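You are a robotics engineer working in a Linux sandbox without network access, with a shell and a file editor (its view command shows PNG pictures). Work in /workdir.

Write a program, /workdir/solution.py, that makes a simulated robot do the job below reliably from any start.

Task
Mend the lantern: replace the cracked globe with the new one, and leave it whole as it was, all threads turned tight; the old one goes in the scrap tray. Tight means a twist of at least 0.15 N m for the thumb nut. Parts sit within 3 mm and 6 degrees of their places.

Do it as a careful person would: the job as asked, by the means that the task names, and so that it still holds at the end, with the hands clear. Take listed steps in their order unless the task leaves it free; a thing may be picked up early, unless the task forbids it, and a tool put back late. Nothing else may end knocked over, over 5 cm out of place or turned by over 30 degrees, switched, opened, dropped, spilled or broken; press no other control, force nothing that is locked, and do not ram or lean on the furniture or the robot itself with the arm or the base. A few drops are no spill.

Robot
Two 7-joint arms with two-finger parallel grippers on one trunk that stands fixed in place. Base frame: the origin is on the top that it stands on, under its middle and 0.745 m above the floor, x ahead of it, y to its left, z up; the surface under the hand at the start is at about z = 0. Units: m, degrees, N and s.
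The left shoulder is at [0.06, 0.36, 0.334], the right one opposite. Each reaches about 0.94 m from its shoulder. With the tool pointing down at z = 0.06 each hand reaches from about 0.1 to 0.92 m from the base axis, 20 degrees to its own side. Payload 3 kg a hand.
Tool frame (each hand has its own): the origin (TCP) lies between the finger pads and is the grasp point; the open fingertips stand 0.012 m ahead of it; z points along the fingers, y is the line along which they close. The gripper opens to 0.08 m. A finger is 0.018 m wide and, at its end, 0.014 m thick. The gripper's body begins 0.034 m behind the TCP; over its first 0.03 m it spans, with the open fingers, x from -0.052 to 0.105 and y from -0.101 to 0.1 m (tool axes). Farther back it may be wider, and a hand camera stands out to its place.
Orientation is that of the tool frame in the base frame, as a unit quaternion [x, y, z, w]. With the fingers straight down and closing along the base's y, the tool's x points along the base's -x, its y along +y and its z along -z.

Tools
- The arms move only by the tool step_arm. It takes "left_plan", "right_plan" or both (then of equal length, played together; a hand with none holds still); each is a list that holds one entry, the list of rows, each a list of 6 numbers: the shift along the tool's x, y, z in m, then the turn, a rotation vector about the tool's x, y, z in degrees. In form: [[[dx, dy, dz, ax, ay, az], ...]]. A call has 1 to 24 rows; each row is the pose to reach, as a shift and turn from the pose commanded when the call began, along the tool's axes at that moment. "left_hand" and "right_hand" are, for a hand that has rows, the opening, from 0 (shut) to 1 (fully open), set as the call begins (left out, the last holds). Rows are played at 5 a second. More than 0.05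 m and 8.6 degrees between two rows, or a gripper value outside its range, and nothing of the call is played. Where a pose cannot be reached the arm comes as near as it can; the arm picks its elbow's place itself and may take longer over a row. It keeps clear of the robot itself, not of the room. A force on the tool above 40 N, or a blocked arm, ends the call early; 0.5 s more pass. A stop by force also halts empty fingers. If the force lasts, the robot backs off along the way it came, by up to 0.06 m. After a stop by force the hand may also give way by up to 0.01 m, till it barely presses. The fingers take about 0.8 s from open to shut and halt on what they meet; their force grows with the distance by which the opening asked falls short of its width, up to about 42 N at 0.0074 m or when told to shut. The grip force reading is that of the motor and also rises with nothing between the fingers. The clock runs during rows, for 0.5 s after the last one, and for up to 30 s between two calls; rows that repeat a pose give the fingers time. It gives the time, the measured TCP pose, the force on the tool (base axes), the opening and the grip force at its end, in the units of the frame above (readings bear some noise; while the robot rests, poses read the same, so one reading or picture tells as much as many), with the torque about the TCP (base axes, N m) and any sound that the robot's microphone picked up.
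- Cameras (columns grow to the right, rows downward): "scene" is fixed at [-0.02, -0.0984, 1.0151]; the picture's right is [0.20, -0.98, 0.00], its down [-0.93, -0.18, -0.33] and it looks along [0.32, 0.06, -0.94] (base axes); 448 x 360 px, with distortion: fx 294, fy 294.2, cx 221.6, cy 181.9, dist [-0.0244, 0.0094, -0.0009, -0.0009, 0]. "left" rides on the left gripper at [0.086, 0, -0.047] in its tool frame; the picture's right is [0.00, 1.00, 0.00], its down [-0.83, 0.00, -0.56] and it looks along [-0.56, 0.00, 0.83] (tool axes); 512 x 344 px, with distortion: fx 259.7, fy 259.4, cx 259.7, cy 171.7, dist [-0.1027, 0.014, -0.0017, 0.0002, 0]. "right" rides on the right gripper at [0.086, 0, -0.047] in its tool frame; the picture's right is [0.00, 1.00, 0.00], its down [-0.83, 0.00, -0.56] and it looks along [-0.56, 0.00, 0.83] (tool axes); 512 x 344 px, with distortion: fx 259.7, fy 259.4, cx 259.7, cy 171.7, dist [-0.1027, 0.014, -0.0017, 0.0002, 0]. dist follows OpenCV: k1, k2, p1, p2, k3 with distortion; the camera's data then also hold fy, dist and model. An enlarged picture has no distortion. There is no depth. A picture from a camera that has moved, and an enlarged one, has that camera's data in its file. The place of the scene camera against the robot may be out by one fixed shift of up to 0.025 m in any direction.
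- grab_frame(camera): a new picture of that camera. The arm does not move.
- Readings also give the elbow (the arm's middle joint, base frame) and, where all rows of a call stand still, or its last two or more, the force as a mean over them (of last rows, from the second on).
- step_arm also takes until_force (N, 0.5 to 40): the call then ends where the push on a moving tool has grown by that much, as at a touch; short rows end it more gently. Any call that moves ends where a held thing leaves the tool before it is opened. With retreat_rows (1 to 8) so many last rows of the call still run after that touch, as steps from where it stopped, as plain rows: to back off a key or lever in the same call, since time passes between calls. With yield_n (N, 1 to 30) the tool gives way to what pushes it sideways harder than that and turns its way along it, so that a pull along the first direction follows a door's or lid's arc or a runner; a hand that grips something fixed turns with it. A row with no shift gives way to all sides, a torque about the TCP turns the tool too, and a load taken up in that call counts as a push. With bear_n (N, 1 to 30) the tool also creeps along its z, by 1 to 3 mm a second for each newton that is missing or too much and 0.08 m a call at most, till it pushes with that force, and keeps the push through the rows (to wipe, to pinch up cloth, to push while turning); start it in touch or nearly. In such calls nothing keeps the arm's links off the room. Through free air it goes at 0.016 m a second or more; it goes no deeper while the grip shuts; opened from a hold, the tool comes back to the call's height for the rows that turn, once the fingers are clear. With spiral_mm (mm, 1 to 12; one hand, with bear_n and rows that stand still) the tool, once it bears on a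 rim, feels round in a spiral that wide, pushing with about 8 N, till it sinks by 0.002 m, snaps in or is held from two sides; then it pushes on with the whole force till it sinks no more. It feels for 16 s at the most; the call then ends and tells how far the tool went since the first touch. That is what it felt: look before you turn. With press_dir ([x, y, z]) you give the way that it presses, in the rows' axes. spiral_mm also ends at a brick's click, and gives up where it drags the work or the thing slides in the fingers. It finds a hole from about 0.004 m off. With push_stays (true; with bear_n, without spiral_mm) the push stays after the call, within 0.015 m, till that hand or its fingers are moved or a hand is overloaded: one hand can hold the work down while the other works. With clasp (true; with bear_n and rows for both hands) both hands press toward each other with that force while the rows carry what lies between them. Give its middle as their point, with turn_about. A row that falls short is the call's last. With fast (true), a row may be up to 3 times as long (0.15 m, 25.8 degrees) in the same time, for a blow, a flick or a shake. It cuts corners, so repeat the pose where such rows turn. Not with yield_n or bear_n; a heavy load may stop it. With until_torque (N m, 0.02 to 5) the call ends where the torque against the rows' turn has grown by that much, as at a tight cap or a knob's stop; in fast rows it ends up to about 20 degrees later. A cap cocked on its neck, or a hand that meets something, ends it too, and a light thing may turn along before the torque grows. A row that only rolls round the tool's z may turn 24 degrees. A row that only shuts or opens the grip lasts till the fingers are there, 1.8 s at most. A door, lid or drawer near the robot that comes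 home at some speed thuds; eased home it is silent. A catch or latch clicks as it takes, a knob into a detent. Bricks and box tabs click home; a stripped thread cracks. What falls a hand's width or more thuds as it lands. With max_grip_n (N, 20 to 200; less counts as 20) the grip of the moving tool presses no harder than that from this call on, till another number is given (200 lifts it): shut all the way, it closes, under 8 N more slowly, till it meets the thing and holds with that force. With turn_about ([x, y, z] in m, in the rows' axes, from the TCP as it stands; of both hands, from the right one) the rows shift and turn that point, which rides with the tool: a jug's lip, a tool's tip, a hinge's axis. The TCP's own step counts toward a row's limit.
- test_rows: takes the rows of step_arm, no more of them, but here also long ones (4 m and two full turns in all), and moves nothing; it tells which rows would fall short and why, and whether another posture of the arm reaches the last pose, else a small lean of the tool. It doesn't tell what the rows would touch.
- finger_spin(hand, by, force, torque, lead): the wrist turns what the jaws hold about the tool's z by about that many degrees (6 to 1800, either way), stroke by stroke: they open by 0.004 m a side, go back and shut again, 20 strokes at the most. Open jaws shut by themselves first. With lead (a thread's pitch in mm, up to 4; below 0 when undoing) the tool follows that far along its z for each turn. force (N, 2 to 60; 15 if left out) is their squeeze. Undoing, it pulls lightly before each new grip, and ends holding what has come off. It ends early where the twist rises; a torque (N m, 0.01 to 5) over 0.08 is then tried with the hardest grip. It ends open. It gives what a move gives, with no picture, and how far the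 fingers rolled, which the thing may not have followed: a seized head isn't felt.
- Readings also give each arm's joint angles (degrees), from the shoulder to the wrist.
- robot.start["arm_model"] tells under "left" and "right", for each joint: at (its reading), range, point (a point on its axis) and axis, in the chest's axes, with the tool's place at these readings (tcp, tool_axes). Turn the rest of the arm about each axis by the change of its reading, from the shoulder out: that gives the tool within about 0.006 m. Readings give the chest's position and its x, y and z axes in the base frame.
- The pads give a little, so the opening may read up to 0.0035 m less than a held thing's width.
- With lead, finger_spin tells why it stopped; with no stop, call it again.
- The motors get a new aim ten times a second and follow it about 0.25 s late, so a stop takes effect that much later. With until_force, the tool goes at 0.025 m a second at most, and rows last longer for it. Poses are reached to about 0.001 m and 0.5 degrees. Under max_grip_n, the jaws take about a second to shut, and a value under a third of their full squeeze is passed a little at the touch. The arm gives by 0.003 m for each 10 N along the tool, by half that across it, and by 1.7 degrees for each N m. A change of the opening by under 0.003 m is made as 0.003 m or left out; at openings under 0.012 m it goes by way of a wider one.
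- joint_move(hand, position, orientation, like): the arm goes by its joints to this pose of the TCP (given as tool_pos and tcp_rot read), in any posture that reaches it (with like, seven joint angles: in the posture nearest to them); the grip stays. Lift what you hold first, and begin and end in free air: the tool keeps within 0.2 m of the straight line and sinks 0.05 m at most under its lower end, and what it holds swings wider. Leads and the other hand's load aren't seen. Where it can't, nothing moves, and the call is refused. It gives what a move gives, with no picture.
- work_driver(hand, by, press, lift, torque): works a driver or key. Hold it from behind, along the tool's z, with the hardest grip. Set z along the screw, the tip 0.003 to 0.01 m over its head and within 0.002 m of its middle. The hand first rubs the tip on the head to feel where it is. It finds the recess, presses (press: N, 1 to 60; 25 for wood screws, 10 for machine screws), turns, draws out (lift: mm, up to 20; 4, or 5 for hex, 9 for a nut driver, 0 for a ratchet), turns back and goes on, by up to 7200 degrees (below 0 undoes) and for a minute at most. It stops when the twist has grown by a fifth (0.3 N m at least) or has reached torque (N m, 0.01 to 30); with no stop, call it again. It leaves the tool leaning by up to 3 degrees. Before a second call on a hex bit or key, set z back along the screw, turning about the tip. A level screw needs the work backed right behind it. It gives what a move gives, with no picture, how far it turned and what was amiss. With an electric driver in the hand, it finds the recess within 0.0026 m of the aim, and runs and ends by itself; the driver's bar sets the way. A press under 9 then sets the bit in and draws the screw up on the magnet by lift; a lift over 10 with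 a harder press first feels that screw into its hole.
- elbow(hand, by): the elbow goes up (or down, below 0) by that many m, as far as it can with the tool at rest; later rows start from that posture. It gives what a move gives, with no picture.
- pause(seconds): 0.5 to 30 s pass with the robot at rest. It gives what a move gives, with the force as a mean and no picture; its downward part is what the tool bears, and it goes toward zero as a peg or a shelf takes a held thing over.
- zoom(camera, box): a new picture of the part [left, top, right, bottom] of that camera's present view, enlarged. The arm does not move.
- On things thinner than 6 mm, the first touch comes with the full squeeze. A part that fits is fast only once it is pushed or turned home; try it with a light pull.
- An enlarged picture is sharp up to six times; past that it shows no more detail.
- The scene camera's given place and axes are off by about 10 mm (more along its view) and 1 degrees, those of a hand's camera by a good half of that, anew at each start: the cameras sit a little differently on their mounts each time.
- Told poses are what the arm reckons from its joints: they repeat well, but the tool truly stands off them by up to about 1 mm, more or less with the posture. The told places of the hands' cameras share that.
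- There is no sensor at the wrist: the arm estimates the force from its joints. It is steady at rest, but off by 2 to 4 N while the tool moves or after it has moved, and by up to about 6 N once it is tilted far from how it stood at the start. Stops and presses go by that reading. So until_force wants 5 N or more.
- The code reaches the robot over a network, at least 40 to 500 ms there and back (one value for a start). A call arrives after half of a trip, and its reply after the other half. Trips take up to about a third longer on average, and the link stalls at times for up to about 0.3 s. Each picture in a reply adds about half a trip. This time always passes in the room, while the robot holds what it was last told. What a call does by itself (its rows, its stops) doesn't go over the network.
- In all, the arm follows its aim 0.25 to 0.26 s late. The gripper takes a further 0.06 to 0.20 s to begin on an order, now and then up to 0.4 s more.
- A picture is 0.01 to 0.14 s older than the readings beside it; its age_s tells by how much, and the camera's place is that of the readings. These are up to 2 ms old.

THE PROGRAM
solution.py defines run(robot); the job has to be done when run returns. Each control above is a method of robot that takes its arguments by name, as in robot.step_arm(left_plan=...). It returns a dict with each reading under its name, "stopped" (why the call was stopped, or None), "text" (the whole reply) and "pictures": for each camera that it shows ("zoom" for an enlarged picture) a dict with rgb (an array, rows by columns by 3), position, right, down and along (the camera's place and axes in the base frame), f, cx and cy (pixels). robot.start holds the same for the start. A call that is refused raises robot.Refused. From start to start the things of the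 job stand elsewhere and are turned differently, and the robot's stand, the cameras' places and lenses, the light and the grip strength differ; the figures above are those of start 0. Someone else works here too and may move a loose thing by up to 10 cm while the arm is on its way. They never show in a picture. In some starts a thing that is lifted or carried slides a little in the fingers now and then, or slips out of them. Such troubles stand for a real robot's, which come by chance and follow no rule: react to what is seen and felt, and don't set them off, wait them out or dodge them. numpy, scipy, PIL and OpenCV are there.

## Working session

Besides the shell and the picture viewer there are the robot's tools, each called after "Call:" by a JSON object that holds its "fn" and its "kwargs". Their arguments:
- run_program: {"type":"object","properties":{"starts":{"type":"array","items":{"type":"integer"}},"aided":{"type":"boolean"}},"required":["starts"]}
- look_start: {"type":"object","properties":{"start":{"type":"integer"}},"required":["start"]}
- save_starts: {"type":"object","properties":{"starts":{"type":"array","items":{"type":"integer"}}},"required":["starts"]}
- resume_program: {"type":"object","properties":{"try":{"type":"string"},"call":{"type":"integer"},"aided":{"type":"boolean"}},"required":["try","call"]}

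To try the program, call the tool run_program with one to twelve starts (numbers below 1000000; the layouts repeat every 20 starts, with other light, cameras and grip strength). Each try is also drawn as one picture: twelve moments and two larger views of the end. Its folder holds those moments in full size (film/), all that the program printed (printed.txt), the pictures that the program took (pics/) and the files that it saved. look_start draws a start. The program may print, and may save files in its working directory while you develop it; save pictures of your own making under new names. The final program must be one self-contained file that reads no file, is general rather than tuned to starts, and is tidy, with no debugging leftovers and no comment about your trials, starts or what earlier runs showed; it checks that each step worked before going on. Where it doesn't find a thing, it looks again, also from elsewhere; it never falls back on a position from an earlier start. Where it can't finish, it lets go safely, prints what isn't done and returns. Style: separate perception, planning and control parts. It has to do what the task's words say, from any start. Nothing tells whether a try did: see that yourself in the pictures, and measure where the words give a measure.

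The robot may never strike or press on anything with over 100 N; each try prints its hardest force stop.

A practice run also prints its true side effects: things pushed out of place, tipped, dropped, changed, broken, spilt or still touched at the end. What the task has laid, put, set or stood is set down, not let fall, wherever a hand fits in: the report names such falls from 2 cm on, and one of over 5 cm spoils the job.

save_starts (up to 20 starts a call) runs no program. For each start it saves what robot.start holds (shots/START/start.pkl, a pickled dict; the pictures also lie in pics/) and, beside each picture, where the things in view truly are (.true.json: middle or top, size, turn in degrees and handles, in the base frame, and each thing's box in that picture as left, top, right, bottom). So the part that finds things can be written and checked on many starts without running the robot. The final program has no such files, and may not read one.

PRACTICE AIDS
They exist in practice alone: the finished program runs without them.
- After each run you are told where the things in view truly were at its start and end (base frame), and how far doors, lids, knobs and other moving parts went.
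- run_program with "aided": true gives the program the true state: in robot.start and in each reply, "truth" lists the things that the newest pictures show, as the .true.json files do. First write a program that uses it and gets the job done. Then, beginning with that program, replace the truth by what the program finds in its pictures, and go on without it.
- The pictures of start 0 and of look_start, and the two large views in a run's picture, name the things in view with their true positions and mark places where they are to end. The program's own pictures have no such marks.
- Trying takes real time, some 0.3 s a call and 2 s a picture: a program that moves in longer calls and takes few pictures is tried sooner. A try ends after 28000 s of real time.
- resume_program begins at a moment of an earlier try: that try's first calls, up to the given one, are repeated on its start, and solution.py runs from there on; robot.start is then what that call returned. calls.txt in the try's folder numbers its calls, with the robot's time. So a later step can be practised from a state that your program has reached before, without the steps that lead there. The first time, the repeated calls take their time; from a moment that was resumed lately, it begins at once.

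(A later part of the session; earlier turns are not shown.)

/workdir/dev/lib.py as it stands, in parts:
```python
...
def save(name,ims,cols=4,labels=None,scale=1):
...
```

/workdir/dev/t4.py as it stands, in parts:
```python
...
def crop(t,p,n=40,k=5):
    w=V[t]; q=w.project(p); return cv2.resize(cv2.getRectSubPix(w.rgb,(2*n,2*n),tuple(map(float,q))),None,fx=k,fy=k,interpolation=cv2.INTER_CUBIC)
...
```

```bash
cd /workdir; cmp solution.py candidate_062.py && echo "solution == candidate_062"; for d in runs/062_*; do cmp -s $d/solution.py solution.py && echo -n "same " || echo -n "DIFF "; done; echo; ls runs/062_start457 runs/062_start457/film; cat dev/t32.py | head -40; head -c 600 runs/062_start457/calls.txt; cat mont.py
```

```text
solution == candidate_062
same same same same same same same same same same same same 
runs/062_start457:
calls.txt
film
film.png
pics
printed.txt
solution.py

runs/062_start457/film:
00_0s.png
01_51s.png
02_102s.png
03_144s.png
04_229s.png
05_361s.png
06_552s.png
07_716s.png
08_887s.png
09_1039s.png
10_1279s.png
11_1522s.png
# true turn of each nut from the moment it was set on its stud to the end (mod 360), with the twist that the program read
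exec(open('/workdir/dev/lib.py').read())
import re
for run in sorted(os.path.basename(d) for p in sys.argv[1:] for d in glob.glob('runs/'+p)):
    if not os.path.exists(f'runs/{run}/cp_9.pkl'): continue
    vs=load(run); t7=pickle.load(open(f'runs/{run}/cp_7.pkl','rb'))['clock']
    def state(v):
        T=[o for o in v['truth'] or [] if 'centre' in o]; b=[o for o in T if o['name']=='lantern base']
        if not b: return {}
        b=b[0]; out={}
        for o in T:
            d=np.array(o['centre'][:2])-b['centre'][:2]
            if o['name']=='thumb nut' and length(d)<0.052 and 0.135<o['centre'][2]<0.1465:
                out[int(d@heading(b['yaw'])>0)]=(wrap(o['yaw']-b['yaw']),o['centre'][2],b['yaw'])
        return out
    first,last={}, {}
    for v in vs:
        if v['clock']<t7: continue
        for k,s in state(v).items():
            if v['tag']=='nut' and k not in first: first[k]=s
            last[k]=s
    y0=[s for v in vs for s in state(v).values()][0][2]
    tw=re.findall(r'about (\S+) N m',open(f'runs/{run}/printed.txt').read())
    print(run,[ (int(wrap(last[k][0]-first[k][0])),first[k][1]) for k in (0,1) if k in first],tw,'lantern',int(wrap(last[0][2]-y0)))
1 3.9 s joint_move
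2 5.8 s joint_move
3 6.0 s grab_frame
4 7.5 s step_arm
5 7.7 s grab_frame
6 9.9 s step_arm
7 10.1 s grab_frame
8 12.3 s step_arm
9 12.6 s grab_frame
10 13.0 s test_rows
11 17.1 s step_arm
12 17.3 s grab_frame
13 21.1 s test_rows
14 22.5 s step_arm
15 22.7 s zoom
16 23.4 s test_rows
17 25.9 s step_arm
18 26.2 s zoom
19 27.0 s test_rows
20 29.5 s step_arm
21 29.7 s zoom
22 32.8 s step_arm
23 33.0 s grab_frame
24 33.4 s test_rows
25 35.9 s step_arm
26 39.2 s step_arm
27 39.6 s zoom
28 40.9 s step_arm
29 42.0 s step_arm
30 43.1 s step_arm
31 45.4 s step_arm
32 47.5 s step_arm
33import sys, cv2, numpy as np, os
# usage: mont.py out cols scale files...
out,cols,sc=sys.argv[1],int(sys.argv[2]),float(sys.argv[3])
ims=[]
for f in sys.argv[4:]:
    im=cv2.imread(f)
    im=cv2.resize(im,None,fx=sc,fy=sc,interpolation=cv2.INTER_CUBIC if sc>1 else cv2.INTER_AREA)
    cv2.putText(im,os.path.basename(f)[:-4],(4,14),0,0.5,(0,255,255),1)
    ims.append(im)
H=max(i.shape[0] for i in ims);W=max(i.shape[1] for i in ims)
rows=(len(ims)+cols-1)//cols
M=np.zeros((rows*H,cols*W,3),np.uint8)
for k,i in enumerate(ims): M[k//cols*H:k//cols*H+i.shape[0],k%cols*W:k%cols*W+i.shape[1]]=i
cv2.imwrite(out,M)
```

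```bash
cd /workdir; cat > dev/check062.py <<'E'
import numpy as np
# start: lantern start (x,y,yaw), lantern end, globe xy, hood (x,y,yaw), nuts xy, cracked xy, tray (x,y,yaw)
R={456:((.254,-.038,-134),(.248,-.035,-150),(.248,-.035),(.249,-.035,-150),((.289,-.01),(.206,-.059)),(.294,-.286),(.293,-.288,-105)),
457:((.255,-.121,-88),(.25,-.118,-96),(.25,-.118),(.251,-.119,-97),((.255,-.071),(.244,-.166)),(.303,-.317),(.274,-.329,-90)),
458:((.313,.046,-123),(.313,.047,-135),(.314,.047),(.314,.047,-135),((.346,.081),(.279,.013)),(.325,-.221),(.327,-.233,-54)),
459:((.235,-.069,-80),(.233,-.069,-86),(.234,-.069),(.234,-.069,-86),((.23,-.021),(.237,-.117)),(.309,-.266),(.31,-.263,-103)),
460:((.147,-.097,-145),(.145,-.103,-154),(.146,-.104),(.146,-.103,-154),((.188,-.082),(.102,-.125)),(.306,-.289),(.305,-.3,-107)),
461:((.145,.04,-111),(.145,.04,-108),(.145,.04),(.145,.041,-108),((.16,.086),(.13,-.005)),(.243,-.194),(.246,-.189,-63)),
462:((.382,.002,-80),(.374,-.004,-94),(.375,-.004),(.375,-.004,-94),((.377,.044),(.371,-.051)),(.337,-.205),(.328,-.2,-75)),
463:((.194,-.117,-170),(.192,-.112,180),(.192,-.112),(.192,-.112,180),((.24,-.112),(.144,-.112)),(.267,-.333),(.246,-.327,-83)),
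464:((.206,-.2,-55),(.208,-.199,-57),(.208,-.199),(.207,-.2,-58),((.182,-.159),(.234,-.24)),(.32,-.388),(.291,-.405,-105)),
465:((.355,-.013,-60),(.358,-.016,-59),(.358,-.016),(.358,-.016,-59),((.333,.025),(.382,-.057)),(.28,-.225),(.28,-.227,-72)),
466:((.31,-.005,-47),(.306,.002,-54),(.306,.002),(.306,.002,-54),((.278,.04),(.334,-.037)),(.333,-.214),(.336,-.206,-99)),
467:((.224,.066,-127),(.215,.065,-139),(.215,.066),(.215,.066,-139),((.251,.097),(.179,.034)),(.258,-.163),(.257,-.166,-114))}
w=lambda a:(a+180)%360-180; n=lambda a,b:1000*np.linalg.norm(np.array(a[:2])-np.array(b[:2]))
for s,(a,b,g,h,nuts,c,t) in R.items():
    u=np.array([np.cos(np.radians(b[2])),np.sin(np.radians(b[2]))]); posts=[np.array(b[:2])+k*.048*u for k in(1,-1)]
    print(s,'lantern moved %.0f mm %d deg | globe %.1f hood %.1f mm %d deg | nuts %s | scrap %.0f mm from tray middle'%(n(a,b),w(b[2]-a[2]),n(g,b),n(h,b),w(h[2]-b[2]),[round(float(min(n(x,p) for p in posts)),1) for x in nuts],n(c,t)))
E
python3 dev/check062.py
python3 - <<'E'
from PIL import Image, ImageDraw
import glob
fs=sorted(glob.glob('/workdir/runs/062_start*/film.png')); W,H=500,400
m=Image.new('RGB',(4*W,3*H))
for i,f in enumerate(fs):
    im=Image.open(f).convert('RGB').crop((70,600,570,1000)); ImageDraw.Draw(im).text((4,4),f.split('/')[-2],fill='white'); m.paste(im,((i%4)*W,(i//4)*H))
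m.save('/workdir/my/ends_062.png')
E
```

```text
456 lantern moved 7 mm -16 deg | globe 0.0 hood 1.0 mm 0 deg | nuts [1.2, 0.4] | scrap 2 mm from tray middle
457 lantern moved 6 mm -8 deg | globe 0.0 hood 1.4 mm -1 deg | nuts [0.7, 1.0] | scrap 31 mm from tray middle
458 lantern moved 1 mm -12 deg | globe 1.0 hood 1.0 mm 0 deg | nuts [0.9, 0.1] | scrap 12 mm from tray middle
459 lantern moved 2 mm -6 deg | globe 1.0 hood 1.0 mm 0 deg | nuts [0.4, 0.7] | scrap 3 mm from tray middle
460 lantern moved 6 mm -9 deg | globe 1.4 hood 1.0 mm 0 deg | nuts [0.1, 1.0] | scrap 11 mm from tray middle
461 lantern moved 0 mm 3 deg | globe 0.0 hood 1.0 mm 0 deg | nuts [0.4, 0.7] | scrap 6 mm from tray middle
462 lantern moved 10 mm -14 deg | globe 1.0 hood 1.0 mm 0 deg | nuts [0.4, 0.9] | scrap 10 mm from tray middle
463 lantern moved 5 mm -10 deg | globe 0.0 hood 0.0 mm 0 deg | nuts [0.0, 0.0] | scrap 22 mm from tray middle
464 lantern moved 2 mm -2 deg | globe 0.0 hood 1.4 mm -1 deg | nuts [0.3, 0.8] | scrap 34 mm from tray middle
465 lantern moved 4 mm 1 deg | globe 0.0 hood 0.0 mm 0 deg | nuts [0.3, 0.7] | scrap 2 mm from tray middle
466 lantern moved 8 mm -7 deg | globe 0.0 hood 0.0 mm 0 deg | nuts [0.9, 0.3] | scrap 9 mm from tray middle
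467 lantern moved 9 mm -12 deg | globe 1.0 hood 1.0 mm 0 deg | nuts [0.6, 0.5] | scrap 3 mm from tray middle
```

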